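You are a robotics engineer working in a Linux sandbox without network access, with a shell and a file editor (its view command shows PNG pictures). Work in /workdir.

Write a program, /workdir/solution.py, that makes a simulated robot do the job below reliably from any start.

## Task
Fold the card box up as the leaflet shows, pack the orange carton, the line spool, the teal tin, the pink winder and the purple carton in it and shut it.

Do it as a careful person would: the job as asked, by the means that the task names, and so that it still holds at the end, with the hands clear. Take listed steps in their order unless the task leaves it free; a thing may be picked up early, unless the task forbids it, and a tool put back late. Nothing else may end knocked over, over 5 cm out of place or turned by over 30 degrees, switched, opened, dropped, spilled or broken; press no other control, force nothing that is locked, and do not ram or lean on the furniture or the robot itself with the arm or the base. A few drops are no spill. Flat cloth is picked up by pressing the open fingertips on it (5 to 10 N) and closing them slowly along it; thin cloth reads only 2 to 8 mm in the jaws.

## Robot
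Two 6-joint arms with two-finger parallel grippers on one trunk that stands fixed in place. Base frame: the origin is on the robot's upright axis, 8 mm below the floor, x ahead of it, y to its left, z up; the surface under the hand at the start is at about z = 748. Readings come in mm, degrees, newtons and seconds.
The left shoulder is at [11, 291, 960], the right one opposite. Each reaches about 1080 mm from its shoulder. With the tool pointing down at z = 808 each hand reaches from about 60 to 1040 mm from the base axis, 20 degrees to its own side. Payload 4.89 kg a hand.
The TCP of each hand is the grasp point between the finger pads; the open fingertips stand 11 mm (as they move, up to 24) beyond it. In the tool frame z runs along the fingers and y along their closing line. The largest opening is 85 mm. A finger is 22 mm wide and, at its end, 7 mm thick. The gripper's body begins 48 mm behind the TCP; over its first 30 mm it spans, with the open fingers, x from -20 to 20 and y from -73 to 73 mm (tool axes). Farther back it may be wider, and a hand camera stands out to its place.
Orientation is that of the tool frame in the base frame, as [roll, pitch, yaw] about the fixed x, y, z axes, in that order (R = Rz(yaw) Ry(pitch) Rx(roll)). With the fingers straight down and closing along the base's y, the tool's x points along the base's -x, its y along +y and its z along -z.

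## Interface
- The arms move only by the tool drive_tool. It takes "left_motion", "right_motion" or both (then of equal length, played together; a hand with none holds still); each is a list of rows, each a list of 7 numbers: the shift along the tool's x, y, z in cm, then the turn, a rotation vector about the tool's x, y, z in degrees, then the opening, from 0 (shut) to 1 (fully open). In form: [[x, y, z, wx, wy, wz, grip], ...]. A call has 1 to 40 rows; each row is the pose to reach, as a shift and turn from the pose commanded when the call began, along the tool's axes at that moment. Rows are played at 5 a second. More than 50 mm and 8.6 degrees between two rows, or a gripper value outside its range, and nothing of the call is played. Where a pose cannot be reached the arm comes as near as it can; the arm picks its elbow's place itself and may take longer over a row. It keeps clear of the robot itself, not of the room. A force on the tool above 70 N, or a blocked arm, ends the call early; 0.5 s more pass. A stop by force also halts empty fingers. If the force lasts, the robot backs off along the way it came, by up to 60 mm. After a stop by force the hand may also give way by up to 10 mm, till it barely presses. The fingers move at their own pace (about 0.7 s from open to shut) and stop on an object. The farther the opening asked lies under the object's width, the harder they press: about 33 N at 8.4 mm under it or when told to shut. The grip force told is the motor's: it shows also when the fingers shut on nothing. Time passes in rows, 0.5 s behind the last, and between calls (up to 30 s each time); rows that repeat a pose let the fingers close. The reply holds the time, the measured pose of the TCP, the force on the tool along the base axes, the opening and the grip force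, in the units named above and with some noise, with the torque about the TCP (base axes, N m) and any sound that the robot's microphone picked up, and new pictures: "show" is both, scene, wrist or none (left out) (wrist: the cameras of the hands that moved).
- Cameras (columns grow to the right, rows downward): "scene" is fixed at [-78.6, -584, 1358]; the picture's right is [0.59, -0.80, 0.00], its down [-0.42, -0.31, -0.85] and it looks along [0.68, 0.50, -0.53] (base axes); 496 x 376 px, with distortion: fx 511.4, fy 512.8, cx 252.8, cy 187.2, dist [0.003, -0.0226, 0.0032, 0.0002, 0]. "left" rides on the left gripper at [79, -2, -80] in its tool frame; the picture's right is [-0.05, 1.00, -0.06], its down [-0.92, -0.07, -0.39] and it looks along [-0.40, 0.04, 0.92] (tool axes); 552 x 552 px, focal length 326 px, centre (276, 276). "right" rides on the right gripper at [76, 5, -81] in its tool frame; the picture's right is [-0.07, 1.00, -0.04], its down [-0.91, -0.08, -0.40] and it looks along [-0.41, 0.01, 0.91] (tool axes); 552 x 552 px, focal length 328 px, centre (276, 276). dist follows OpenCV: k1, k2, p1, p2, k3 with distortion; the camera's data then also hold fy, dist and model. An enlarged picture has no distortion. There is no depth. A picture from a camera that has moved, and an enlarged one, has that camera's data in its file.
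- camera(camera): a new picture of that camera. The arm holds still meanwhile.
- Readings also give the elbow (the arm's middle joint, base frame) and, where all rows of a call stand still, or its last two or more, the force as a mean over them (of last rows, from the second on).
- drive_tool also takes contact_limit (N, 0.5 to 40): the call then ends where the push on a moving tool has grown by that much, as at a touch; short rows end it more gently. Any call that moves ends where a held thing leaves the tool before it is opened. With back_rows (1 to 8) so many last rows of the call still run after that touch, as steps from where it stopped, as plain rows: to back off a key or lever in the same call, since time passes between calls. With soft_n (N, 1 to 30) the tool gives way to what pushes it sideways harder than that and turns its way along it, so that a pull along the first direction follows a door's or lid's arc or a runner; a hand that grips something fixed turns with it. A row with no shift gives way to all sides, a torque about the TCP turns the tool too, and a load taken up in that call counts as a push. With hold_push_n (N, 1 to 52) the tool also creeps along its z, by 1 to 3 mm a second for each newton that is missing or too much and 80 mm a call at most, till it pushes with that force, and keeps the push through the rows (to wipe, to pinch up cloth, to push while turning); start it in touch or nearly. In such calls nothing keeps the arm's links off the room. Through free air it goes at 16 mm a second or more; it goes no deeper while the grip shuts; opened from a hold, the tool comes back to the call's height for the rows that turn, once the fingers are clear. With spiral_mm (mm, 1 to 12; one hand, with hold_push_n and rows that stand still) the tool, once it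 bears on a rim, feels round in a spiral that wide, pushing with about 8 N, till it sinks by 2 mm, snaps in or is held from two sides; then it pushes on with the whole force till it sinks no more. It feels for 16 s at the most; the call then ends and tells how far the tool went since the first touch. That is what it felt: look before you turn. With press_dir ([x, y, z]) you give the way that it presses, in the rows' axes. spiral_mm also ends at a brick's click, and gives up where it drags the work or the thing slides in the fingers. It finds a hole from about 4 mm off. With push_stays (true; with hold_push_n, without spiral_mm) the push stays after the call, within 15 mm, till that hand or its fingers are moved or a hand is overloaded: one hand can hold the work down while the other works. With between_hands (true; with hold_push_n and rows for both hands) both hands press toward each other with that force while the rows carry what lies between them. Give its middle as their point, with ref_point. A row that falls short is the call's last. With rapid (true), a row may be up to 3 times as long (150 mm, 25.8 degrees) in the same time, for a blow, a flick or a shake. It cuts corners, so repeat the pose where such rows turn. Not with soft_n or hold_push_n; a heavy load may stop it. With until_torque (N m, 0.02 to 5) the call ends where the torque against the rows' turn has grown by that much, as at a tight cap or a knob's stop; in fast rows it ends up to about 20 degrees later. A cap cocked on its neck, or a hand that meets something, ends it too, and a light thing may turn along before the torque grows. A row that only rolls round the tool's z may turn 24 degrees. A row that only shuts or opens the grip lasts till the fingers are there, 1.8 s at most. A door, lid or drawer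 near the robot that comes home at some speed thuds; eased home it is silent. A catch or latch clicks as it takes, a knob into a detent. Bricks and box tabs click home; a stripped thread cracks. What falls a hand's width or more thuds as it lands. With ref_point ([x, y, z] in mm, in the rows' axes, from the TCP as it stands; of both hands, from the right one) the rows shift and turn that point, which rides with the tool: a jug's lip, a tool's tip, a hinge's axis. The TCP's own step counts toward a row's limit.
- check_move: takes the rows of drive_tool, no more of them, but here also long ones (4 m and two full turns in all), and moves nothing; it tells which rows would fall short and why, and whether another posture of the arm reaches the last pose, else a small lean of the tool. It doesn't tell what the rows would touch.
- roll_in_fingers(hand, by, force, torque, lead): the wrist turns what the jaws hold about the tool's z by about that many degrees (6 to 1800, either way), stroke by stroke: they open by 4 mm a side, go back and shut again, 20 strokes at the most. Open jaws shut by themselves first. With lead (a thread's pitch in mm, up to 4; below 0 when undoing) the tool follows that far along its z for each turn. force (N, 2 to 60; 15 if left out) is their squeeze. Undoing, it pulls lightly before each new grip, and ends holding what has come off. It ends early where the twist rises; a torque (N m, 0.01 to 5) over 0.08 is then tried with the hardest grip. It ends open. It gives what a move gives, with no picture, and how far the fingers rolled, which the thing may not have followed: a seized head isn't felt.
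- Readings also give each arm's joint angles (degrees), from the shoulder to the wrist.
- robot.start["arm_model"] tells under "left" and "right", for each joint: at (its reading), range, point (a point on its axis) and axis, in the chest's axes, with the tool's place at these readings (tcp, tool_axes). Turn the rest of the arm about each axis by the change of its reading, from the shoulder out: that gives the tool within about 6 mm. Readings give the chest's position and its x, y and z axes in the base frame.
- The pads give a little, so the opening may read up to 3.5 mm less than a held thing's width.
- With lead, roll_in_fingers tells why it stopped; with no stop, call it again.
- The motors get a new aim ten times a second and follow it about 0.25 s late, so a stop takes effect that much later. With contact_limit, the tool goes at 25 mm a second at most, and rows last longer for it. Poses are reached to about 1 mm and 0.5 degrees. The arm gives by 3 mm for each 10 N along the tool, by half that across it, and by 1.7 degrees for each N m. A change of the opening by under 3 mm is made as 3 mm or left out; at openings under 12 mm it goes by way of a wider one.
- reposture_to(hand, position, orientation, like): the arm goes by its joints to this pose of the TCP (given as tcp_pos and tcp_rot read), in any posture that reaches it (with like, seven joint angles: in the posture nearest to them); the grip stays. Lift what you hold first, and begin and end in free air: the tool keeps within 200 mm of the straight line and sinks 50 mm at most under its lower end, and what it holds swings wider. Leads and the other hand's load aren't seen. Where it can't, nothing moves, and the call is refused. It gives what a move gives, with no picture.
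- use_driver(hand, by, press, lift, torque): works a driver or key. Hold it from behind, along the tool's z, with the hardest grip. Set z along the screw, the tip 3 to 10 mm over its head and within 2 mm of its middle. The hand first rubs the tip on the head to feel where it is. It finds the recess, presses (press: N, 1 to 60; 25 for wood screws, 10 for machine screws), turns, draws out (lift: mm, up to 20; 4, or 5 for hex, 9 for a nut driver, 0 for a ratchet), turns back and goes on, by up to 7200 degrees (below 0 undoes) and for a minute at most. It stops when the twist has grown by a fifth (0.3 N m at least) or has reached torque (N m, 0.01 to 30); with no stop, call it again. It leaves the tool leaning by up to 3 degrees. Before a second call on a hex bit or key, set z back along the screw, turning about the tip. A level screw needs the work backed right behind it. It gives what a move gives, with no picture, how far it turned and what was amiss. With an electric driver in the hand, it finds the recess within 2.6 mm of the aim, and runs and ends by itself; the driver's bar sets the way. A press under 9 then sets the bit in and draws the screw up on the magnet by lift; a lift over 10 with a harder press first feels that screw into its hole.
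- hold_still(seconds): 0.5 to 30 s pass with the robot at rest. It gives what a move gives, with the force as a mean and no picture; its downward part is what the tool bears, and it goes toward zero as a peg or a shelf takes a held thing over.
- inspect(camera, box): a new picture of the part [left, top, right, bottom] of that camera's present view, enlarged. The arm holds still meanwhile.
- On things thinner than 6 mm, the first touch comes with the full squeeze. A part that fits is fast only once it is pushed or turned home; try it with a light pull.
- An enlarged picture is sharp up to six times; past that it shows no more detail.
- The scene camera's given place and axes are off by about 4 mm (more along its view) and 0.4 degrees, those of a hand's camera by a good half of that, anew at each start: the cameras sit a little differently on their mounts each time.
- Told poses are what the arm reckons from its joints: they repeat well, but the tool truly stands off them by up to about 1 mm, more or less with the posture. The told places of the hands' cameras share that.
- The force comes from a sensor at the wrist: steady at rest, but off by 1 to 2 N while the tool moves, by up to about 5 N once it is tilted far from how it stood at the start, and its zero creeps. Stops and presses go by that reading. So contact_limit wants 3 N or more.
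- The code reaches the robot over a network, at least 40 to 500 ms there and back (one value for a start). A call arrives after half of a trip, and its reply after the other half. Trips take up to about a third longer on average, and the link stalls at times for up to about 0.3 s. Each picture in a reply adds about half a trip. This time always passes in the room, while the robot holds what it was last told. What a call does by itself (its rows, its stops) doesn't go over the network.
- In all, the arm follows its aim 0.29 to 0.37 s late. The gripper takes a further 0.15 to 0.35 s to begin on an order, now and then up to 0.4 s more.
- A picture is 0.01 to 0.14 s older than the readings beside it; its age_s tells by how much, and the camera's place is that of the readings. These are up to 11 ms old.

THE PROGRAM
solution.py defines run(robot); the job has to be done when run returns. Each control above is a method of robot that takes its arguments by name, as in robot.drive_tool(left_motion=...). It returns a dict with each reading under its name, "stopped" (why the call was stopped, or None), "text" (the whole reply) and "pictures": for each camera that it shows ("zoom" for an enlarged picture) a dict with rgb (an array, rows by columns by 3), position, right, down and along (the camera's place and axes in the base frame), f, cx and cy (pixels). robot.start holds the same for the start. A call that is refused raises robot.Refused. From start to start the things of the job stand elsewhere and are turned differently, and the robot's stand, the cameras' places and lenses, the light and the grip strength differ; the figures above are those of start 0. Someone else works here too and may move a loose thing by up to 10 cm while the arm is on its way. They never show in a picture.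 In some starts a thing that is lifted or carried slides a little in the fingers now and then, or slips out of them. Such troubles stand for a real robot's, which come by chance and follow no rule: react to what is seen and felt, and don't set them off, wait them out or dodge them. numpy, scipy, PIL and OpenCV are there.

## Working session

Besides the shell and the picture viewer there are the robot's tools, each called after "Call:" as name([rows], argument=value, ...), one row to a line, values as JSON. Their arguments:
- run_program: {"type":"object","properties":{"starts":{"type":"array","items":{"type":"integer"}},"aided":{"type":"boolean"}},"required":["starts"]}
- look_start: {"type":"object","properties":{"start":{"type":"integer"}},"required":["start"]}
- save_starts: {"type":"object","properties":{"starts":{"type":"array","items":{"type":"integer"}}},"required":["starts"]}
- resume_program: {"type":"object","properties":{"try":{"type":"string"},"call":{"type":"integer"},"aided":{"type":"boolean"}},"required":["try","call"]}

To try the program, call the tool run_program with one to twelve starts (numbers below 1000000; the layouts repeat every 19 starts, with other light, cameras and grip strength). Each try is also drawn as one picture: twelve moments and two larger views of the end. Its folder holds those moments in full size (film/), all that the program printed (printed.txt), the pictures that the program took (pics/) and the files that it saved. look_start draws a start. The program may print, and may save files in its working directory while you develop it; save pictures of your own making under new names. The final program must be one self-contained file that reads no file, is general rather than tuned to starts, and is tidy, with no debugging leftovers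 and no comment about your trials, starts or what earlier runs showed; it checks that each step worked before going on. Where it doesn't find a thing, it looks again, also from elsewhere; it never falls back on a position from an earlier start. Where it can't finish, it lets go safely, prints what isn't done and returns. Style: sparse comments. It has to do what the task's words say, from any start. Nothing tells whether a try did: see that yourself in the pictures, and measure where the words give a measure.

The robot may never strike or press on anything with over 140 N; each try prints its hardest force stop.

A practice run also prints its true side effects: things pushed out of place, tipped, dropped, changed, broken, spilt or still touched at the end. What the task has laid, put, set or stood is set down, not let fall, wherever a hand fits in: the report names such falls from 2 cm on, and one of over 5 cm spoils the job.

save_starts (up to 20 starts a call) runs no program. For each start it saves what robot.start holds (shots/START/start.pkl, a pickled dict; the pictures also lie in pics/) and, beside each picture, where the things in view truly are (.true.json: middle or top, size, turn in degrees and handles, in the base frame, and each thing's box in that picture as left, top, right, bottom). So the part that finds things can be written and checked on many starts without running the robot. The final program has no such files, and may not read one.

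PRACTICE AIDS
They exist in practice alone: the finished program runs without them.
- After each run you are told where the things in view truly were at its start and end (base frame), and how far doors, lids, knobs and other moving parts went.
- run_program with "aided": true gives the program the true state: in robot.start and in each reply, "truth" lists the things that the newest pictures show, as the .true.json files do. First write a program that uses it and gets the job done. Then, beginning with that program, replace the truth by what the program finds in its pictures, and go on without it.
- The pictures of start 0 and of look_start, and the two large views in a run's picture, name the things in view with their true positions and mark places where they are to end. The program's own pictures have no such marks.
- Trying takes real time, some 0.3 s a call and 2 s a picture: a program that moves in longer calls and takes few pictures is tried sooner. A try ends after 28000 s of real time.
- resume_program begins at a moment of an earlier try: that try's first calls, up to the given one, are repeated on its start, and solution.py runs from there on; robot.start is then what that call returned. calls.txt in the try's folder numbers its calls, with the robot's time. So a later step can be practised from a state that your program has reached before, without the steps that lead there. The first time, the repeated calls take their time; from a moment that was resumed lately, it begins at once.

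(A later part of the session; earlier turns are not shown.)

Call:
run_program(starts=[100,101,102,103,104,105,106,107,108,109])

```text
start 100: the program ran to its end; ended at 954 s after 336 calls; force stops 0; side effects: none; picture: runs/051_start100/film.png
truly, at the start (base frame, mm): card box middle [687.0, -49.0, 732.0], turned -75.0 degrees; orange carton middle [507.0, -216.0, 741.0], turned -52.0 degrees; card box inside top [689.0, -49.0, 733.0], turned -75.0 degrees; line spool middle [610.0, -377.0, 740.0], turned 57.0 degrees; teal tin middle [593.0, -284.0, 740.0], turned 132.0 degrees; pink winder middle [693.0, 177.0, 739.0], turned -156.0 degrees; purple carton middle [900.0, 110.0, 740.0], turned -117.0 degrees; card box left side middle [658.0, 58.0, 732.0], turned to 0.0 degrees (shut 90.0, open 0.0); card box left back ear middle [733.0, 78.0, 732.0], turned to 0.0 degrees (shut 90.0, open 0.0); card box left front ear middle [582.0, 37.0, 732.0], turned to 0.0 degrees (shut 90.0, open 0.0); card box left lid wing middle [809.0, 89.0, 732.0], turned to 0.0 degrees (shut 90.0, open 0.0); card box back wall middle [763.0, -28.0, 732.0], turned to -0.0 degrees (shut 90.0, open 0.0); card box right front ear middle [640.0, -176.0, 732.0], turned to 0.0 degrees (shut 90.0, open 0.0); card box front wall middle [612.0, -70.0, 732.0], turned to -0.0 degrees (shut 90.0, open 0.0); card box lid middle [833.0, -9.0, 732.0], turned to -0.0 degrees (shut 90.0, open 0.0); card box wall top middle [590.0, -75.0, 732.0], turned to -0.0 degrees (shut 90.0, open 0.0)
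truly, at the end (base frame, mm): card box middle [695.0, -113.0, 732.0], turned -11.0 degrees; card box wall top middle [684.0, -168.0, 770.0], turned to 87.6 degrees (shut 90.0, open 0.0); card box front wall middle [684.0, -171.0, 751.0], turned to 89.2 degrees (shut 90.0, open 0.0); card box inner wall middle [685.0, -164.0, 751.0], turned to 91.3 degrees (shut 90.0, open 0.0); card box lid flap middle [686.0, -160.0, 753.0], turned to 84.9 degrees (shut 90.0, open 0.0); card box lid middle [696.0, -106.0, 768.0], turned to 94.4 degrees (shut 90.0, open 0.0); card box right side middle [784.0, -129.0, 751.0], turned to 92.0 degrees (shut 90.0, open 0.0); card box left side middle [605.0, -96.0, 751.0], turned to 89.9 degrees (shut 90.0, open 0.0); card box back wall middle [706.0, -54.0, 751.0], turned to 86.8 degrees (shut 90.0, open 0.0); primer tin middle [1021.0, -465.0, 758.0], turned -73.0 degrees; card box leaflet middle [1063.0, -155.0, 863.0], turned -114.0 degrees
truly, parts that move: card box left side turns from 90 (shut) to 0 (open) degrees: 0 at the start, 0 to 157.8 on the way, 89.9 at the end; card box left back ear turns from 90 (shut) to 0 (open) degrees: 0 at the start, -70.1 to 167.2 on the way, 89.2 at the end; card box left front ear turns from 90 (shut) to 0 (open) degrees: 0 at the start, -70.1 to 167.7 on the way, 89.5 at the end; card box left lid wing turns from 90 (shut) to 0 (open) degrees: 0 at the start, 0 to 160.8 on the way, 91.4 at the end; card box back wall turns from 90 (shut) to 0 (open) degrees: -0 at the start, -0.1 to 91.4 on the way, 86.8 at the end; card box right front ear turns from 90 (shut) to 0 (open) degrees: 0 at the start, -71.3 to 167.7 on the way, 89.5 at the end; card box front wall turns from 90 (shut) to 0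 (open) degrees: -0 at the start, -0 to 91.7 on the way, 89.2 at the end; card box lid turns from 90 (shut) to 0 (open) degrees: -0 at the start, -0 to 94.4 on the way, 94.4 at the end
The box is folded, packed and shut.

start 101: the program ran to its end; ended at 858 s after 306 calls; force stops 0; side effects: none; picture: runs/051_start101/film.png
truly, at the start (base frame, mm): card box middle [381.0, 2.0, 746.0], turned -87.0 degrees; orange carton middle [667.0, -98.0, 756.0], turned 48.0 degrees; card box inside top [383.0, 2.0, 748.0], turned -87.0 degrees; line spool middle [554.0, 270.0, 754.0], turned 32.0 degrees; teal tin middle [629.0, -186.0, 755.0], turned -124.0 degrees; pink winder middle [387.0, -260.0, 755.0], turned -25.0 degrees; purple carton middle [322.0, -229.0, 756.0], turned -61.0 degrees; card box left lid wing middle [529.0, 111.0, 746.0], turned to 0.0 degrees (shut 90.0, open 0.0); card box lid middle [532.0, 10.0, 746.0], turned to -0.0 degrees (shut 90.0, open 0.0); card box lid flap middle [601.0, 14.0, 746.0], turned to 0.0 degrees (shut 90.0, open 0.0); card box left back ear middle [452.0, 117.0, 746.0], turned to 0.0 degrees (shut 90.0, open 0.0); card box back wall middle [459.0, 6.0, 746.0], turned to -0.0 degrees (shut 90.0, open 0.0); card box left side middle [375.0, 113.0, 746.0], turned to 0.0 degrees (shut 90.0, open 0.0); card box right lid wing middle [540.0, -90.0, 746.0], turned to 0.0 degrees (shut 90.0, open 0.0); card box right back ear middle [464.0, -104.0, 746.0], turned to 0.0 degrees (shut 90.0, open 0.0); card box leaflet middle [840.0, -18.0, 878.0], turned -85.0 degrees
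truly, at the end (base frame, mm): card box middle [464.0, -73.0, 746.0], turned -10.0 degrees; card box wall top middle [454.0, -129.0, 785.0], turned to 89.4 degrees (shut 90.0, open 0.0); card box front wall middle [454.0, -132.0, 766.0], turned to 89.2 degrees (shut 90.0, open 0.0); card box inner wall middle [455.0, -125.0, 766.0], turned to 89.5 degrees (shut 90.0, open 0.0); card box lid flap middle [456.0, -120.0, 769.0], turned to 85.5 degrees (shut 90.0, open 0.0); card box lid middle [466.0, -66.0, 784.0], turned to 93.7 degrees (shut 90.0, open 0.0); card box right side middle [554.0, -90.0, 766.0], turned to 92.0 degrees (shut 90.0, open 0.0); card box left lid wing middle [380.0, -53.0, 770.0], turned to 92.3 degrees (shut 90.0, open 0.0); card box left side middle [374.0, -57.0, 766.0], turned to 90.1 degrees (shut 90.0, open 0.0); card box back wall middle [475.0, -14.0, 766.0], turned to 86.7 degrees (shut 90.0, open 0.0)
truly, parts that move: card box left lid wing turns from 90 (shut) to 0 (open) degrees: 0 at the start, 0 to 162.6 on the way, 92.3 at the end; card box lid turns from 90 (shut) to 0 (open) degrees: -0 at the start, -0 to 93.7 on the way, 93.7 at the end; card box lid flap turns from 90 (shut) to 0 (open) degrees: 0 at the start, 0 to 127.3 on the way, 85.5 at the end; card box left back ear turns from 90 (shut) to 0 (open) degrees: 0 at the start, -71.6 to 167.7 on the way, 89.2 at the end; card box back wall turns from 90 (shut) to 0 (open) degrees: -0 at the start, -0.5 to 91.4 on the way, 86.7 at the end; card box left side turns from 90 (shut) to 0 (open) degrees: 0 at the start, 0 to 158.2 on the way, 90.1 at the end; card box right lid wing turns from 90 (shut) to 0 (open) degrees: 0 at the start, 0 to 163.8 on the way, 93 at the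 end; card box right back ear turns from 90 (shut) to 0 (open) degrees: 0 at the start, -72.3 to 168.5 on the way, 89.4 at the end
The box is folded, packed and shut.

start 102: the program ran to its end; ended at 1015 s after 342 calls; force stops 0; side effects: none; picture: runs/051_start102/film.png
truly, at the start (base frame, mm): card box middle [790.0, 29.0, 738.0], turned -63.0 degrees; orange carton middle [685.0, -253.0, 746.0], turned -99.0 degrees; card box inside top [792.0, 29.0, 739.0], turned -63.0 degrees; line spool middle [748.0, -161.0, 745.0], turned -39.0 degrees; teal tin middle [717.0, 291.0, 746.0], turned -31.0 degrees; pink winder middle [854.0, 272.0, 746.0], turned -115.0 degrees; purple carton middle [850.0, -132.0, 747.0], turned 174.0 degrees; card box left back ear middle [810.0, 162.0, 738.0], turned to 0.0 degrees (shut 90.0, open 0.0); card box left side middle [740.0, 127.0, 738.0], turned to 0.0 degrees (shut 90.0, open 0.0); card box left lid wing middle [882.0, 188.0, 738.0], turned to 0.0 degrees (shut 90.0, open 0.0); card box right front ear middle [769.0, -106.0, 738.0], turned to 0.0 degrees (shut 90.0, open 0.0); card box left front ear middle [670.0, 91.0, 738.0], turned to 0.0 degrees (shut 90.0, open 0.0); card box inner wall middle [681.0, -27.0, 738.0], turned to 0.0 degrees (shut 90.0, open 0.0); card box wall top middle [701.0, -17.0, 738.0], turned to -0.0 degrees (shut 90.0, open 0.0); card box front wall middle [720.0, -7.0, 738.0], turned to -0.0 degrees (shut 90.0, open 0.0); card box back wall middle [860.0, 64.0, 738.0], turned to -0.0 degrees (shut 90.0, open 0.0)
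truly, at the end (base frame, mm): card box middle [717.0, -74.0, 738.0], turned -10.0 degrees; card box wall top middle [707.0, -129.0, 776.0], turned to 87.9 degrees (shut 90.0, open 0.0); card box front wall middle [707.0, -133.0, 757.0], turned to 89.2 degrees (shut 90.0, open 0.0); card box inner wall middle [708.0, -125.0, 758.0], turned to 91.0 degrees (shut 90.0, open 0.0); card box lid flap middle [709.0, -121.0, 760.0], turned to 85.3 degrees (shut 90.0, open 0.0); card box lid middle [718.0, -67.0, 775.0], turned to 93.9 degrees (shut 90.0, open 0.0); card box right side middle [807.0, -90.0, 757.0], turned to 92.0 degrees (shut 90.0, open 0.0); card box left side middle [627.0, -58.0, 757.0], turned to 90.0 degrees (shut 90.0, open 0.0); card box back wall middle [728.0, -15.0, 757.0], turned to 86.7 degrees (shut 90.0, open 0.0)
truly, parts that move: card box left back ear turns from 90 (shut) to 0 (open) degrees: 0 at the start, -68.5 to 166.7 on the way, 89.2 at the end; card box left side turns from 90 (shut) to 0 (open) degrees: 0 at the start, 0 to 157.3 on the way, 90 at the end; card box left lid wing turns from 90 (shut) to 0 (open) degrees: 0 at the start, 0 to 161.4 on the way, 92 at the end; card box right front ear turns from 90 (shut) to 0 (open) degrees: 0 at the start, -69.8 to 167.3 on the way, 89.5 at the end; card box left front ear turns from 90 (shut) to 0 (open) degrees: 0 at the start, -68.5 to 168.1 on the way, 89.5 at the end; card box inner wall turns from 90 (shut) to 0 (open) degrees: 0 at the start, 0 to 105 on the way, 91 at the end; card box wall top turns from 90 (shut) to 0 (open) degrees: -0 at the start, -0 to 97.2 on the way, 87.9 at the end; card box front wall turns from 90 (shut) to 0 (open) degrees: -0 at the start,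 -0 to 91.6 on the way, 89.2 at the end
The box is folded, packed and shut.

start 103: the program ran to its end; ended at 1097 s after 364 calls; force stops 0; side effects: none; picture: runs/051_start103/film.png
truly, at the start (base frame, mm): card box middle [622.0, 53.0, 751.0], turned -74.0 degrees; orange carton middle [733.0, 290.0, 760.0], turned -93.0 degrees; card box inside top [624.0, 53.0, 753.0], turned -74.0 degrees; line spool middle [655.0, 252.0, 758.0], turned 112.0 degrees; teal tin middle [659.0, -215.0, 760.0], turned -138.0 degrees; pink winder middle [789.0, -164.0, 759.0], turned -94.0 degrees; purple carton middle [795.0, -263.0, 760.0], turned -27.0 degrees; card box left front ear middle [516.0, 137.0, 751.0], turned to 0.0 degrees (shut 90.0, open 0.0); card box left side middle [592.0, 159.0, 751.0], turned to 0.0 degrees (shut 90.0, open 0.0); card box left back ear middle [666.0, 180.0, 751.0], turned to 0.0 degrees (shut 90.0, open 0.0); card box front wall middle [547.0, 31.0, 751.0], turned to -0.0 degrees (shut 90.0, open 0.0); card box wall top middle [526.0, 25.0, 751.0], turned to -0.0 degrees (shut 90.0, open 0.0); card box inner wall middle [505.0, 19.0, 751.0], turned to 0.0 degrees (shut 90.0, open 0.0); card box right front ear middle [577.0, -75.0, 751.0], turned to 0.0 degrees (shut 90.0, open 0.0); card box left lid wing middle [742.0, 192.0, 751.0], turned to 0.0 degrees (shut 90.0, open 0.0); card box back wall middle [698.0, 74.0, 751.0], turned to -0.0 degrees (shut 90.0, open 0.0)
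truly, at the end (base frame, mm): card box middle [646.0, -13.0, 751.0], turned -10.0 degrees; card box wall top middle [636.0, -68.0, 789.0], turned to 87.7 degrees (shut 90.0, open 0.0); card box front wall middle [635.0, -71.0, 770.0], turned to 89.2 degrees (shut 90.0, open 0.0); card box inner wall middle [637.0, -64.0, 771.0], turned to 91.2 degrees (shut 90.0, open 0.0); card box lid flap middle [637.0, -60.0, 774.0], turned to 85.7 degrees (shut 90.0, open 0.0); card box lid middle [647.0, -6.0, 789.0], turned to 93.5 degrees (shut 90.0, open 0.0); card box right side middle [735.0, -29.0, 770.0], turned to 92.0 degrees (shut 90.0, open 0.0); card box left side middle [556.0, 4.0, 770.0], turned to 89.7 degrees (shut 90.0, open 0.0); card box back wall middle [657.0, 46.0, 770.0], turned to 86.7 degrees (shut 90.0, open 0.0)
truly, parts that move: card box left front ear turns from 90 (shut) to 0 (open) degrees: 0 at the start, -70.9 to 167.5 on the way, 89.5 at the end; card box left side turns from 90 (shut) to 0 (open) degrees: 0 at the start, 0 to 158 on the way, 89.7 at the end; card box left back ear turns from 90 (shut) to 0 (open) degrees: 0 at the start, -70.9 to 168.1 on the way, 89.2 at the end; card box front wall turns from 90 (shut) to 0 (open) degrees: -0 at the start, -0 to 91.7 on the way, 89.2 at the end; card box wall top turns from 90 (shut) to 0 (open) degrees: -0 at the start, -0 to 97.1 on the way, 87.7 at the end; card box inner wall turns from 90 (shut) to 0 (open) degrees: 0 at the start, 0 to 106.5 on the way, 91.2 at the end; card box right front ear turns from 90 (shut) to 0 (open) degrees: 0 at the start, -72.2 to 169.4 on the way, 89.5 at the end; card box left lid wing turns from 90 (shut) to 0 (open) degrees: 0 at the start, 0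 to 162.7 on the way, 93.4 at the end
The box is folded, packed and shut.

start 104: the program ran to its end; ended at 931 s after 328 calls; force stops 0; side effects: none; picture: runs/051_start104/film.png
truly, at the start (base frame, mm): card box middle [641.0, 112.0, 741.0], turned -79.0 degrees; orange carton middle [782.0, -135.0, 750.0], turned -21.0 degrees; card box inside top [643.0, 112.0, 743.0], turned -79.0 degrees; line spool middle [507.0, -118.0, 748.0], turned 89.0 degrees; teal tin middle [810.0, 322.0, 749.0], turned 115.0 degrees; pink winder middle [705.0, 383.0, 749.0], turned -22.0 degrees; purple carton middle [577.0, -259.0, 750.0], turned 164.0 degrees; card box left back ear middle [697.0, 235.0, 741.0], turned to 0.0 degrees (shut 90.0, open 0.0); card box left side middle [621.0, 220.0, 741.0], turned to 0.0 degrees (shut 90.0, open 0.0); card box left lid wing middle [774.0, 240.0, 741.0], turned to 0.0 degrees (shut 90.0, open 0.0); card box left front ear middle [543.0, 205.0, 741.0], turned to 0.0 degrees (shut 90.0, open 0.0); card box back wall middle [718.0, 126.0, 741.0], turned to -0.0 degrees (shut 90.0, open 0.0); card box lid middle [790.0, 140.0, 741.0], turned to -0.0 degrees (shut 90.0, open 0.0); card box front wall middle [565.0, 97.0, 741.0], turned to -0.0 degrees (shut 90.0, open 0.0); card box lid flap middle [857.0, 153.0, 741.0], turned to 0.0 degrees (shut 90.0, open 0.0); card box wall top middle [543.0, 93.0, 741.0], turned to -0.0 degrees (shut 90.0, open 0.0)
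truly, at the end (base frame, mm): card box middle [657.0, 37.0, 741.0], turned -10.0 degrees; card box inside top [657.0, 39.0, 743.0], turned -10.0 degrees; card box wall top middle [647.0, -18.0, 780.0], turned to 86.8 degrees (shut 90.0, open 0.0); card box front wall middle [646.0, -21.0, 761.0], turned to 89.2 degrees (shut 90.0, open 0.0); card box inner wall middle [648.0, -14.0, 761.0], turned to 92.2 degrees (shut 90.0, open 0.0); card box lid flap middle [648.0, -10.0, 764.0], turned to 85.6 degrees (shut 90.0, open 0.0); card box lid middle [658.0, 44.0, 779.0], turned to 93.6 degrees (shut 90.0, open 0.0); card box right lid wing middle [742.0, 27.0, 765.0], turned to 93.3 degrees (shut 90.0, open 0.0); card box right side middle [746.0, 21.0, 761.0], turned to 92.0 degrees (shut 90.0, open 0.0); card box left lid wing middle [572.0, 57.0, 765.0], turned to 90.5 degrees (shut 90.0, open 0.0); card box left side middle [567.0, 53.0, 761.0], turned to 90.2 degrees (shut 90.0, open 0.0); card box back wall middle [667.0, 96.0, 761.0], turned to 86.7 degrees (shut 90.0, open 0.0)
truly, parts that move: card box left back ear turns from 90 (shut) to 0 (open) degrees: 0 at the start, -70.9 to 170.1 on the way, 89.3 at the end; card box left side turns from 90 (shut) to 0 (open) degrees: 0 at the start, 0 to 158 on the way, 90.2 at the end; card box left lid wing turns from 90 (shut) to 0 (open) degrees: 0 at the start, 0 to 159.4 on the way, 90.5 at the end; card box left front ear turns from 90 (shut) to 0 (open) degrees: 0 at the start, -70.9 to 171 on the way, 89.5 at the end; card box back wall turns from 90 (shut) to 0 (open) degrees: -0 at the start, -0.1 to 91.1 on the way, 86.7 at the end; card box lid turns from 90 (shut) to 0 (open) degrees: -0 at the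 start, -0.1 to 93.6 on the way, 93.6 at the end; card box front wall turns from 90 (shut) to 0 (open) degrees: -0 at the start, -0 to 91.7 on the way, 89.2 at the end; card box lid flap turns from 90 (shut) to 0 (open) degrees: 0 at the start, 0 to 127.1 on the way, 85.6 at the end
The box is folded, packed and shut.

start 105: the program ran to its end; ended at 952 s after 354 calls; force stops 0; side effects: none; picture: runs/051_start105/film.png
truly, at the start (base frame, mm): card box middle [675.0, 30.0, 743.0], turned -151.0 degrees; orange carton middle [786.0, 167.0, 752.0], turned 104.0 degrees; card box inside top [676.0, 28.0, 745.0], turned -151.0 degrees; line spool middle [755.0, -281.0, 751.0], turned -111.0 degrees; teal tin middle [626.0, -282.0, 752.0], turned -177.0 degrees; pink winder middle [880.0, -315.0, 751.0], turned -137.0 degrees; purple carton middle [558.0, 209.0, 751.0], turned 170.0 degrees; card box inner wall middle [615.0, 137.0, 743.0], turned to 0.0 degrees (shut 90.0, open 0.0); card box wall top middle [626.0, 118.0, 743.0], turned to -0.0 degrees (shut 90.0, open 0.0); card box left front ear middle [733.0, 153.0, 743.0], turned to 0.0 degrees (shut 90.0, open 0.0); card box front wall middle [637.0, 98.0, 743.0], turned to -0.0 degrees (shut 90.0, open 0.0); card box right lid wing middle [662.0, -153.0, 743.0], turned to 0.0 degrees (shut 90.0, open 0.0); card box right back ear middle [617.0, -92.0, 743.0], turned to 0.0 degrees (shut 90.0, open 0.0); card box right side middle [579.0, -24.0, 743.0], turned to 0.0 degrees (shut 90.0, open 0.0); card box right front ear middle [540.0, 45.0, 743.0], turned to 0.0 degrees (shut 90.0, open 0.0); card box left side middle [772.0, 84.0, 743.0], turned to 0.0 degrees (shut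 90.0, open 0.0)
truly, at the end (base frame, mm): card box middle [656.0, -140.0, 743.0], turned -10.0 degrees; card box inside top [657.0, -139.0, 745.0], turned -10.0 degrees; card box wall top middle [646.0, -196.0, 782.0], turned to 87.9 degrees (shut 90.0, open 0.0); card box front wall middle [646.0, -199.0, 763.0], turned to 89.2 degrees (shut 90.0, open 0.0); card box inner wall middle [647.0, -192.0, 763.0], turned to 91.0 degrees (shut 90.0, open 0.0); card box lid flap middle [648.0, -187.0, 765.0], turned to 85.1 degrees (shut 90.0, open 0.0); card box lid middle [658.0, -133.0, 781.0], turned to 94.1 degrees (shut 90.0, open 0.0); card box right lid wing middle [742.0, -151.0, 767.0], turned to 92.5 degrees (shut 90.0, open 0.0); card box right side middle [746.0, -157.0, 763.0], turned to 92.0 degrees (shut 90.0, open 0.0); card box left side middle [566.0, -124.0, 763.0], turned to 90.3 degrees (shut 90.0, open 0.0); card box back wall middle [667.0, -81.0, 763.0], turned to 86.7 degrees (shut 90.0, open 0.0); card box leaflet middle [977.0, 44.0, 875.0], turned -87.0 degrees
truly, parts that move: card box inner wall turns from 90 (shut) to 0 (open) degrees: 0 at the start, 0 to 104.9 on the way, 91 at the end; card box wall top turns from 90 (shut) to 0 (open) degrees: -0 at the start, -0 to 97.4 on the way, 87.9 at the end; card box left front ear turns from 90 (shut) to 0 (open) degrees: 0 at the start, -69.1 to 169.9 on the way, 89.5 at the end; card box front wall turns from 90 (shut) to 0 (open) degrees: -0 at the start, -0 to 91.4 on the way, 89.2 at the end; card box right lid wing turns from 90 (shut) to 0 (open) degrees: 0 at the start, 0 to 163.4 on the way, 92.5 at the end; card box right back ear turns from 90 (shut) to 0 (open) degrees: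 0 at the start, -68.3 to 166.4 on the way, 89.4 at the end; card box right side turns from 90 (shut) to 0 (open) degrees: 0 at the start, 0 to 157.2 on the way, 92 at the end; card box right front ear turns from 90 (shut) to 0 (open) degrees: 0 at the start, -68.3 to 166.3 on the way, 89.5 at the end
The box is folded, packed and shut.

start 106: the program ran to its end; ended at 933 s after 336 calls; force stops 0; side effects: none; picture: runs/051_start106/film.png
truly, at the start (base frame, mm): card box middle [584.0, -9.0, 738.0], turned 88.0 degrees; orange carton middle [690.0, 179.0, 746.0], turned 104.0 degrees; card box inside top [582.0, -9.0, 739.0], turned 88.0 degrees; line spool middle [523.0, -291.0, 746.0], turned 137.0 degrees; teal tin middle [416.0, 201.0, 747.0], turned 23.0 degrees; pink winder middle [650.0, -248.0, 745.0], turned 22.0 degrees; purple carton middle [463.0, -358.0, 746.0], turned 159.0 degrees; card box right back ear middle [510.0, 104.0, 738.0], turned to 0.0 degrees (shut 90.0, open 0.0); card box right side middle [588.0, 101.0, 738.0], turned to 0.0 degrees (shut 90.0, open 0.0); card box right lid wing middle [434.0, 97.0, 738.0], turned to 0.0 degrees (shut 90.0, open 0.0); card box right front ear middle [667.0, 98.0, 738.0], turned to 0.0 degrees (shut 90.0, open 0.0); card box left side middle [580.0, -120.0, 738.0], turned to 0.0 degrees (shut 90.0, open 0.0); card box back wall middle [506.0, -7.0, 738.0], turned to -0.0 degrees (shut 90.0, open 0.0); card box left front ear middle [659.0, -122.0, 738.0], turned to 0.0 degrees (shut 90.0, open 0.0); card box left back ear middle [503.0, -117.0, 738.0], turned to 0.0 degrees (shut 90.0, open 0.0); card box lid middle [433.0, -4.0, 738.0], turned to -0.0 degrees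 (shut 90.0, open 0.0)
truly, at the end (base frame, mm): card box middle [558.0, -86.0, 738.0], turned -10.0 degrees; card box wall top middle [548.0, -141.0, 776.0], turned to 88.3 degrees (shut 90.0, open 0.0); card box front wall middle [547.0, -145.0, 757.0], turned to 89.2 degrees (shut 90.0, open 0.0); card box inner wall middle [549.0, -138.0, 757.0], turned to 90.6 degrees (shut 90.0, open 0.0); card box lid flap middle [550.0, -133.0, 759.0], turned to 85.3 degrees (shut 90.0, open 0.0); card box lid middle [560.0, -79.0, 775.0], turned to 94.0 degrees (shut 90.0, open 0.0); card box right side middle [648.0, -103.0, 757.0], turned to 92.0 degrees (shut 90.0, open 0.0); card box left lid wing middle [474.0, -66.0, 761.0], turned to 91.3 degrees (shut 90.0, open 0.0); card box left side middle [468.0, -70.0, 757.0], turned to 90.2 degrees (shut 90.0, open 0.0); card box back wall middle [569.0, -27.0, 757.0], turned to 86.7 degrees (shut 90.0, open 0.0); card box leaflet middle [894.0, 58.0, 869.0], turned -87.0 degrees; primer tin middle [944.0, -335.0, 764.0], turned -35.0 degrees
truly, parts that move: card box right back ear turns from 90 (shut) to 0 (open) degrees: 0 at the start, -70.8 to 167 on the way, 89.4 at the end; card box right side turns from 90 (shut) to 0 (open) degrees: 0 at the start, 0 to 158 on the way, 92 at the end; card box right lid wing turns from 90 (shut) to 0 (open) degrees: 0 at the start, 0 to 166.5 on the way, 97.6 at the end; card box right front ear turns from 90 (shut) to 0 (open) degrees: 0 at the start, -70.8 to 168.3 on the way, 89.5 at the end; card box left side turns from 90 (shut) to 0 (open) degrees: 0 at the start, 0 to 158 on the way, 90.2 at the end; card box back wall turns from 90 (shut) to 0 (open) degrees: -0 at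 the start, -0.1 to 91.6 on the way, 86.7 at the end; card box left front ear turns from 90 (shut) to 0 (open) degrees: 0 at the start, -70.8 to 168.4 on the way, 89.5 at the end; card box left back ear turns from 90 (shut) to 0 (open) degrees: 0 at the start, -70.8 to 167.7 on the way, 89.3 at the end
The box is folded, packed and shut.

start 107: the program ran to its end; ended at 975 s after 329 calls; force stops 0; side effects: none; picture: runs/051_start107/film.png
truly, at the start (base frame, mm): card box middle [646.0, -14.0, 737.0], turned -104.0 degrees; orange carton middle [595.0, -209.0, 745.0], turned 6.0 degrees; card box inside top [648.0, -14.0, 738.0], turned -104.0 degrees; line spool middle [775.0, -285.0, 745.0], turned 166.0 degrees; teal tin middle [714.0, -270.0, 745.0], turned -18.0 degrees; pink winder middle [609.0, 208.0, 745.0], turned 96.0 degrees; purple carton middle [737.0, 234.0, 745.0], turned -102.0 degrees; card box left side middle [673.0, 94.0, 737.0], turned to 0.0 degrees (shut 90.0, open 0.0); card box left front ear middle [596.0, 112.0, 737.0], turned to 0.0 degrees (shut 90.0, open 0.0); card box left back ear middle [748.0, 75.0, 737.0], turned to 0.0 degrees (shut 90.0, open 0.0); card box front wall middle [570.0, 5.0, 737.0], turned to -0.0 degrees (shut 90.0, open 0.0); card box left lid wing middle [820.0, 47.0, 737.0], turned to 0.0 degrees (shut 90.0, open 0.0); card box wall top middle [549.0, 10.0, 737.0], turned to -0.0 degrees (shut 90.0, open 0.0); card box inner wall middle [527.0, 16.0, 737.0], turned to 0.0 degrees (shut 90.0, open 0.0); card box back wall middle [722.0, -33.0, 737.0], turned to -0.0 degrees (shut 90.0, open 0.0); card box lid middle [793.0, -50.0, 737.0], turned to -0.0 degrees (shut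 90.0, open 0.0)
truly, at the end (base frame, mm): card box middle [667.0, -104.0, 737.0], turned -10.0 degrees; card box wall top middle [657.0, -159.0, 775.0], turned to 88.2 degrees (shut 90.0, open 0.0); card box front wall middle [657.0, -162.0, 756.0], turned to 89.2 degrees (shut 90.0, open 0.0); card box inner wall middle [658.0, -155.0, 756.0], turned to 90.7 degrees (shut 90.0, open 0.0); card box lid flap middle [659.0, -151.0, 758.0], turned to 85.2 degrees (shut 90.0, open 0.0); card box lid middle [669.0, -97.0, 774.0], turned to 94.0 degrees (shut 90.0, open 0.0); card box right side middle [757.0, -120.0, 756.0], turned to 92.0 degrees (shut 90.0, open 0.0); card box left lid wing middle [583.0, -84.0, 760.0], turned to 92.1 degrees (shut 90.0, open 0.0); card box left side middle [577.0, -88.0, 756.0], turned to 90.1 degrees (shut 90.0, open 0.0); card box back wall middle [678.0, -44.0, 756.0], turned to 86.7 degrees (shut 90.0, open 0.0); primer tin middle [1014.0, -383.0, 763.0], turned -110.0 degrees; card box leaflet middle [995.0, -5.0, 868.0], turned -90.0 degrees
truly, parts that move: card box left side turns from 90 (shut) to 0 (open) degrees: 0 at the start, 0 to 158 on the way, 90.1 at the end; card box left front ear turns from 90 (shut) to 0 (open) degrees: 0 at the start, -70.9 to 168.8 on the way, 89.5 at the end; card box left back ear turns from 90 (shut) to 0 (open) degrees: 0 at the start, -70.9 to 166.8 on the way, 89.2 at the end; card box front wall turns from 90 (shut) to 0 (open) degrees: -0 at the start, -0 to 91.7 on the way, 89.2 at the end; card box left lid wing turns from 90 (shut) to 0 (open) degrees: 0 at the start, 0 to 161.2 on the way, 92.1 at the end; card box wall top turns from 90 (shut) to 0 (open) degrees: -0 at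 the start, -0 to 97.1 on the way, 88.2 at the end; card box inner wall turns from 90 (shut) to 0 (open) degrees: 0 at the start, 0 to 104.3 on the way, 90.7 at the end; card box back wall turns from 90 (shut) to 0 (open) degrees: -0 at the start, -0.1 to 91.6 on the way, 86.7 at the end
The box is folded, packed and shut.

start 108: the program ran to its end; ended at 962 s after 360 calls; force stops 0; side effects: none; picture: runs/051_start108/film.png
truly, at the start (base frame, mm): card box middle [580.0, -210.0, 734.0], turned -109.0 degrees; orange carton middle [668.0, 68.0, 743.0], turned 167.0 degrees; card box inside top [581.0, -211.0, 736.0], turned -109.0 degrees; line spool middle [521.0, 35.0, 741.0], turned 101.0 degrees; teal tin middle [424.0, -299.0, 743.0], turned 4.0 degrees; pink winder middle [410.0, -467.0, 742.0], turned 72.0 degrees; purple carton middle [585.0, -441.0, 742.0], turned 153.0 degrees; card box left front ear middle [540.0, -80.0, 734.0], turned to -0.0 degrees (shut 90.0, open 0.0); card box left side middle [615.0, -105.0, 734.0], turned to 0.0 degrees (shut 90.0, open 0.0); card box right back ear middle [618.0, -340.0, 734.0], turned to 0.0 degrees (shut 90.0, open 0.0); card box right side middle [544.0, -315.0, 734.0], turned to 0.0 degrees (shut 90.0, open 0.0); card box right lid wing middle [693.0, -355.0, 734.0], turned to 0.0 degrees (shut 90.0, open 0.0); card box left back ear middle [688.0, -131.0, 734.0], turned to 0.0 degrees (shut 90.0, open 0.0); card box wall top middle [484.0, -178.0, 734.0], turned to -0.0 degrees (shut 90.0, open 0.0); card box front wall middle [505.0, -185.0, 734.0], turned to -0.0 degrees (shut 90.0, open 0.0); card box inner wall middle [463.0, -171.0, 734.0], turned to -0.0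 degrees (shut 90.0, open 0.0)
truly, at the end (base frame, mm): card box middle [603.0, -277.0, 734.0], turned -10.0 degrees; card box wall top middle [593.0, -332.0, 772.0], turned to 88.9 degrees (shut 90.0, open 0.0); card box front wall middle [592.0, -335.0, 753.0], turned to 89.2 degrees (shut 90.0, open 0.0); card box inner wall middle [593.0, -328.0, 754.0], turned to 90.1 degrees (shut 90.0, open 0.0); card box lid flap middle [594.0, -324.0, 756.0], turned to 85.3 degrees (shut 90.0, open 0.0); card box lid middle [604.0, -270.0, 771.0], turned to 93.9 degrees (shut 90.0, open 0.0); card box right lid wing middle [688.0, -287.0, 758.0], turned to 92.6 degrees (shut 90.0, open 0.0); card box right side middle [692.0, -293.0, 753.0], turned to 91.9 degrees (shut 90.0, open 0.0); card box left lid wing middle [518.0, -257.0, 758.0], turned to 91.7 degrees (shut 90.0, open 0.0); card box left side middle [513.0, -261.0, 753.0], turned to 90.2 degrees (shut 90.0, open 0.0); card box back wall middle [613.0, -217.0, 753.0], turned to 86.7 degrees (shut 90.0, open 0.0); card box leaflet middle [944.0, -148.0, 865.0], turned -95.0 degrees
truly, parts that move: card box left front ear turns from 90 (shut) to 0 (open) degrees: -0 at the start, -69.2 to 167.5 on the way, 89.5 at the end; card box left side turns from 90 (shut) to 0 (open) degrees: 0 at the start, 0 to 157.5 on the way, 90.2 at the end; card box right back ear turns from 90 (shut) to 0 (open) degrees: 0 at the start, -69.1 to 167.4 on the way, 89.4 at the end; card box right side turns from 90 (shut) to 0 (open) degrees: 0 at the start, 0 to 157.5 on the way, 91.9 at the end; card box right lid wing turns from 90 (shut) to 0 (open) degrees: 0 at the start, 0 to 162.9 on the way, 92.6 at the end; card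 box left back ear turns from 90 (shut) to 0 (open) degrees: 0 at the start, -69.1 to 166.5 on the way, 89.3 at the end; card box wall top turns from 90 (shut) to 0 (open) degrees: -0 at the start, -0 to 97.1 on the way, 88.9 at the end; card box front wall turns from 90 (shut) to 0 (open) degrees: -0 at the start, -0 to 91.7 on the way, 89.2 at the end
The box is folded, packed and shut.

start 109: the program ran to its end; ended at 995 s after 357 calls; force stops 0; side effects: none; picture: runs/051_start109/film.png
truly, at the start (base frame, mm): card box middle [521.0, -92.0, 745.0], turned -125.0 degrees; orange carton middle [771.0, -11.0, 753.0], turned -83.0 degrees; card box inside top [522.0, -93.0, 747.0], turned -125.0 degrees; line spool middle [620.0, 101.0, 753.0], turned 28.0 degrees; teal tin middle [598.0, -460.0, 753.0], turned -15.0 degrees; purple carton middle [761.0, -344.0, 754.0], turned 10.0 degrees; card box left front ear middle [519.0, 44.0, 745.0], turned to 0.0 degrees (shut 90.0, open 0.0); card box left side middle [584.0, -1.0, 745.0], turned to 0.0 degrees (shut 90.0, open 0.0); card box left back ear middle [648.0, -46.0, 745.0], turned to 0.0 degrees (shut 90.0, open 0.0); card box front wall middle [457.0, -47.0, 745.0], turned to -0.0 degrees (shut 90.0, open 0.0); card box wall top middle [438.0, -34.0, 745.0], turned to -0.0 degrees (shut 90.0, open 0.0); card box inner wall middle [420.0, -22.0, 745.0], turned to -0.0 degrees (shut 90.0, open 0.0); card box back wall middle [585.0, -137.0, 745.0], turned to -0.0 degrees (shut 90.0, open 0.0); card box left lid wing middle [704.0, -98.0, 745.0], turned to 0.0 degrees (shut 90.0, open 0.0); card box right lid wing middle [589.0, -263.0, 745.0], turned to 0.0 degrees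 (shut 90.0, open 0.0); card box right front ear middle [393.0, -137.0, 745.0], turned to -0.0 degrees (shut 90.0, open 0.0)
truly, at the end (base frame, mm): card box middle [583.0, -194.0, 745.0], turned -11.0 degrees; card box wall top middle [573.0, -249.0, 783.0], turned to 89.3 degrees (shut 90.0, open 0.0); card box front wall middle [572.0, -252.0, 765.0], turned to 89.2 degrees (shut 90.0, open 0.0); card box inner wall middle [574.0, -245.0, 765.0], turned to 89.6 degrees (shut 90.0, open 0.0); card box lid flap middle [575.0, -241.0, 768.0], turned to 85.4 degrees (shut 90.0, open 0.0); card box lid middle [585.0, -187.0, 783.0], turned to 93.8 degrees (shut 90.0, open 0.0); card box right lid wing middle [668.0, -205.0, 769.0], turned to 98.0 degrees (shut 90.0, open 0.0); card box right side middle [673.0, -210.0, 765.0], turned to 91.9 degrees (shut 90.0, open 0.0); card box left side middle [493.0, -177.0, 765.0], turned to 89.6 degrees (shut 90.0, open 0.0); card box back wall middle [595.0, -134.0, 765.0], turned to 86.7 degrees (shut 90.0, open 0.0); primer tin middle [942.0, -524.0, 768.0], turned -56.0 degrees
truly, parts that move: card box left front ear turns from 90 (shut) to 0 (open) degrees: 0 at the start, -72 to 167.8 on the way, 89.5 at the end; card box left side turns from 90 (shut) to 0 (open) degrees: 0 at the start, 0 to 158.4 on the way, 89.6 at the end; card box left back ear turns from 90 (shut) to 0 (open) degrees: 0 at the start, -72 to 168.7 on the way, 89.2 at the end; card box front wall turns from 90 (shut) to 0 (open) degrees: -0 at the start, -0 to 91.8 on the way, 89.2 at the end; card box wall top turns from 90 (shut) to 0 (open) degrees: -0 at the start, -0 to 96.7 on the way, 89.3 at the end; card box inner wall turns from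 90 (shut) to 0 (open) degrees: -0 at the start, -0 to 104.1 on the way, 89.6 at the end; card box back wall turns from 90 (shut) to 0 (open) degrees: -0 at the start, -0.1 to 91.6 on the way, 86.7 at the end; card box left lid wing turns from 90 (shut) to 0 (open) degrees: 0 at the start, 0 to 164.1 on the way, 92.5 at the end
The box is folded, packed and shut.
```

View /workdir/runs/051_start103/film.png

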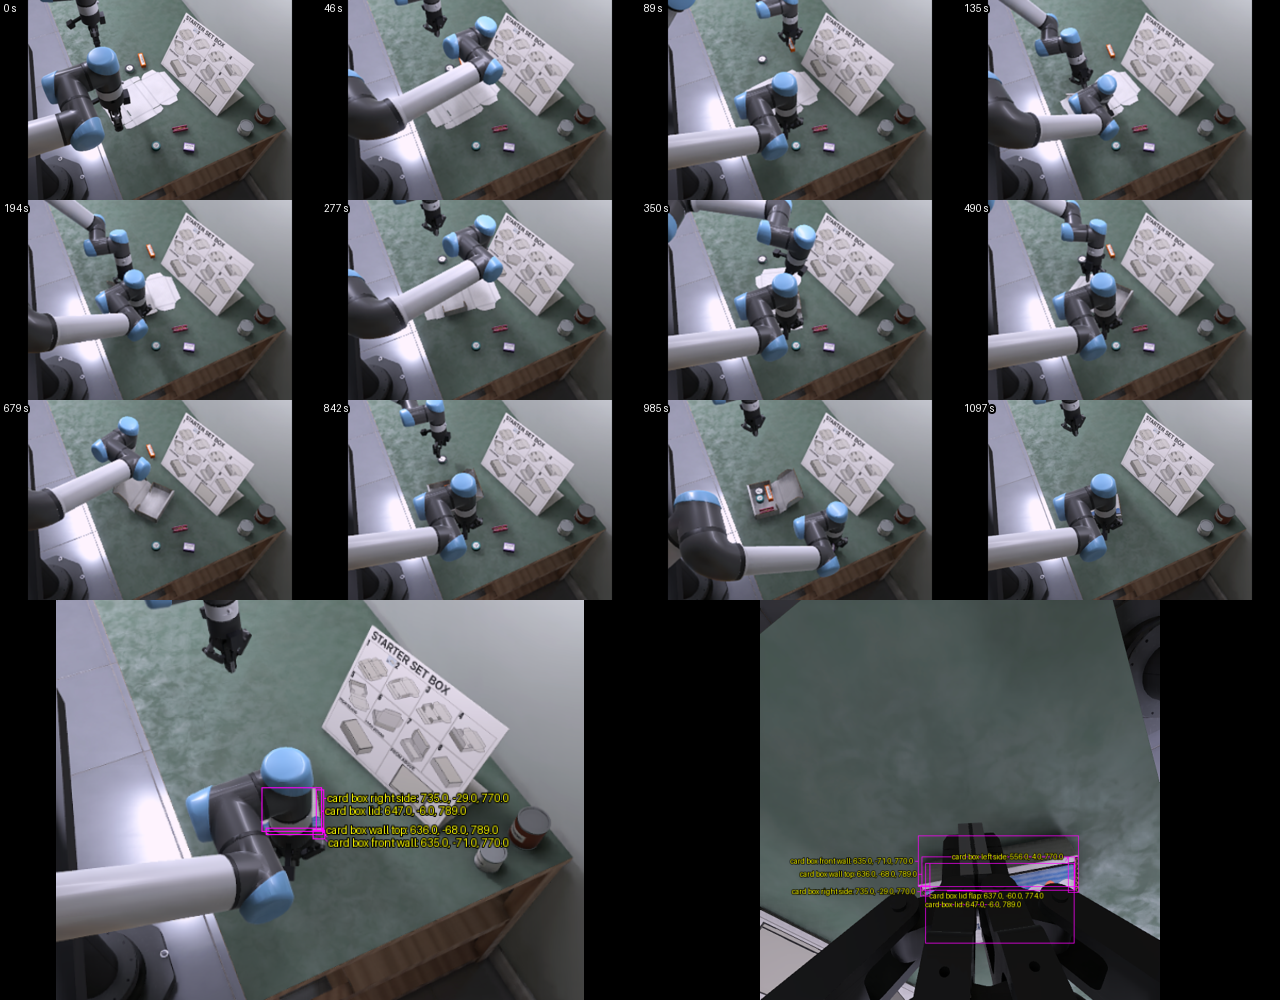

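```bash
cd /workdir; cp solution.py old/final_051.py; ls runs/051_start103 runs/051_start103/film; ls runs/051_start103/pics | tail -24; tail -70 runs/051_start103/calls.txt | cut -c1-220; grep -il "thud\|left the tool\|leaves\|slip" runs/051_*/calls.txt
```

```text
runs/051_start103:
calls.txt
film
film.png
pics
printed.txt
solution.py

runs/051_start103/film:
00_0s.png
01_46s.png
02_89s.png
03_135s.png
04_194s.png
05_277s.png
06_350s.png
07_490s.png
08_679s.png
09_842s.png
10_985s.png
11_1097s.png
347_right.json
347_right.png
352_right.json
352_right.png
357_right.json
357_right.png
363_right.json
363_right.png
364_right.json
364_right.png
369_right.json
369_right.png
374_right.json
374_right.png
375_right.json
375_right.png
382_right.json
382_right.png
387_right.json
387_right.png
395_left.json
395_left.png
417_left.json
417_left.png
295 905.3 s drive_tool
296 908.3 s drive_tool
297 910.7 s drive_tool
298 913.3 s drive_tool
299 915.0 s drive_tool
300 916.6 s drive_tool
301 921.2 s drive_tool
302 922.6 s drive_tool
303 926.5 s drive_tool
304 928.3 s drive_tool
305 930.3 s drive_tool
306 932.6 s drive_tool
307 935.7 s drive_tool
308 938.3 s drive_tool
309 940.9 s drive_tool
310 942.6 s drive_tool
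311 945.2 s drive_tool
312 948.9 s drive_tool
313 951.8 s drive_tool
314 954.3 s drive_tool
315 956.8 s drive_tool
316 958.4 s drive_tool
317 962.5 s drive_tool
318 963.9 s drive_tool
319 967.8 s drive_tool
320 969.6 s drive_tool
321 971.5 s drive_tool
322 974.7 s drive_tool
323 978.9 s drive_tool
324 981.0 s drive_tool
325 983.6 s drive_tool
326 985.3 s drive_tool
327 987.5 s drive_tool
328 989.1 s drive_tool
329 994.5 s drive_tool
330 995.9 s drive_tool
331 999.6 s drive_tool
332 1001.4 s drive_tool
333 1003.4 s drive_tool
334 1006.4 s drive_tool
335 1010.2 s drive_tool
336 1013.8 s drive_tool
337 1016.5 s drive_tool
338 1019.3 s drive_tool
339 1023.0 s drive_tool
340 1025.4 s drive_tool
341 1027.0 s drive_tool
342 1032.2 s drive_tool
343 1036.5 s drive_tool
344 1039.4 s drive_tool
345 1041.6 s drive_tool
346 1045.8 s drive_tool
347 1049.2 s drive_tool
348 1052.3 s drive_tool
349 1055.9 s drive_tool
350 1057.7 s drive_tool
351 1061.4 s drive_tool
352 1063.7 s drive_tool
353 1066.3 s drive_tool
354 1068.5 s drive_tool
355 1070.6 s drive_tool
356 1073.2 s drive_tool
357 1075.2 s drive_tool
358 1078.8 s drive_tool
359 1080.5 s drive_tool
360 1083.1 s drive_tool
361 1085.2 s drive_tool
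362 1088.0 s drive_tool
363 1090.8 s drive_tool
364 1097.0 s drive_tool
```

```bash
cd /workdir && cat > last2.py <<'E'
import sys,glob,cv2,numpy as np
ims=[]
for d in sorted(sum([glob.glob(f'runs/{r}_start*') for r in sys.argv[1:]],[])):
    p=sorted(glob.glob(d+'/pics/*.png'))[-2:]
    a=np.hstack([cv2.resize(cv2.imread(f)[70:430,96:456],(300,300),interpolation=cv2.INTER_AREA) for f in p])
    cv2.putText(a,d[5:],(4,16),0,0.55,(0,255,255),1); ims.append(a)
while len(ims)%3: ims.append(0*ims[0])
cv2.imwrite('v/a.png',np.vstack([np.hstack(ims[i:i+3]) for i in range(0,len(ims),3)]))
E
python3 last2.py 051
```

```text
(no output)
```

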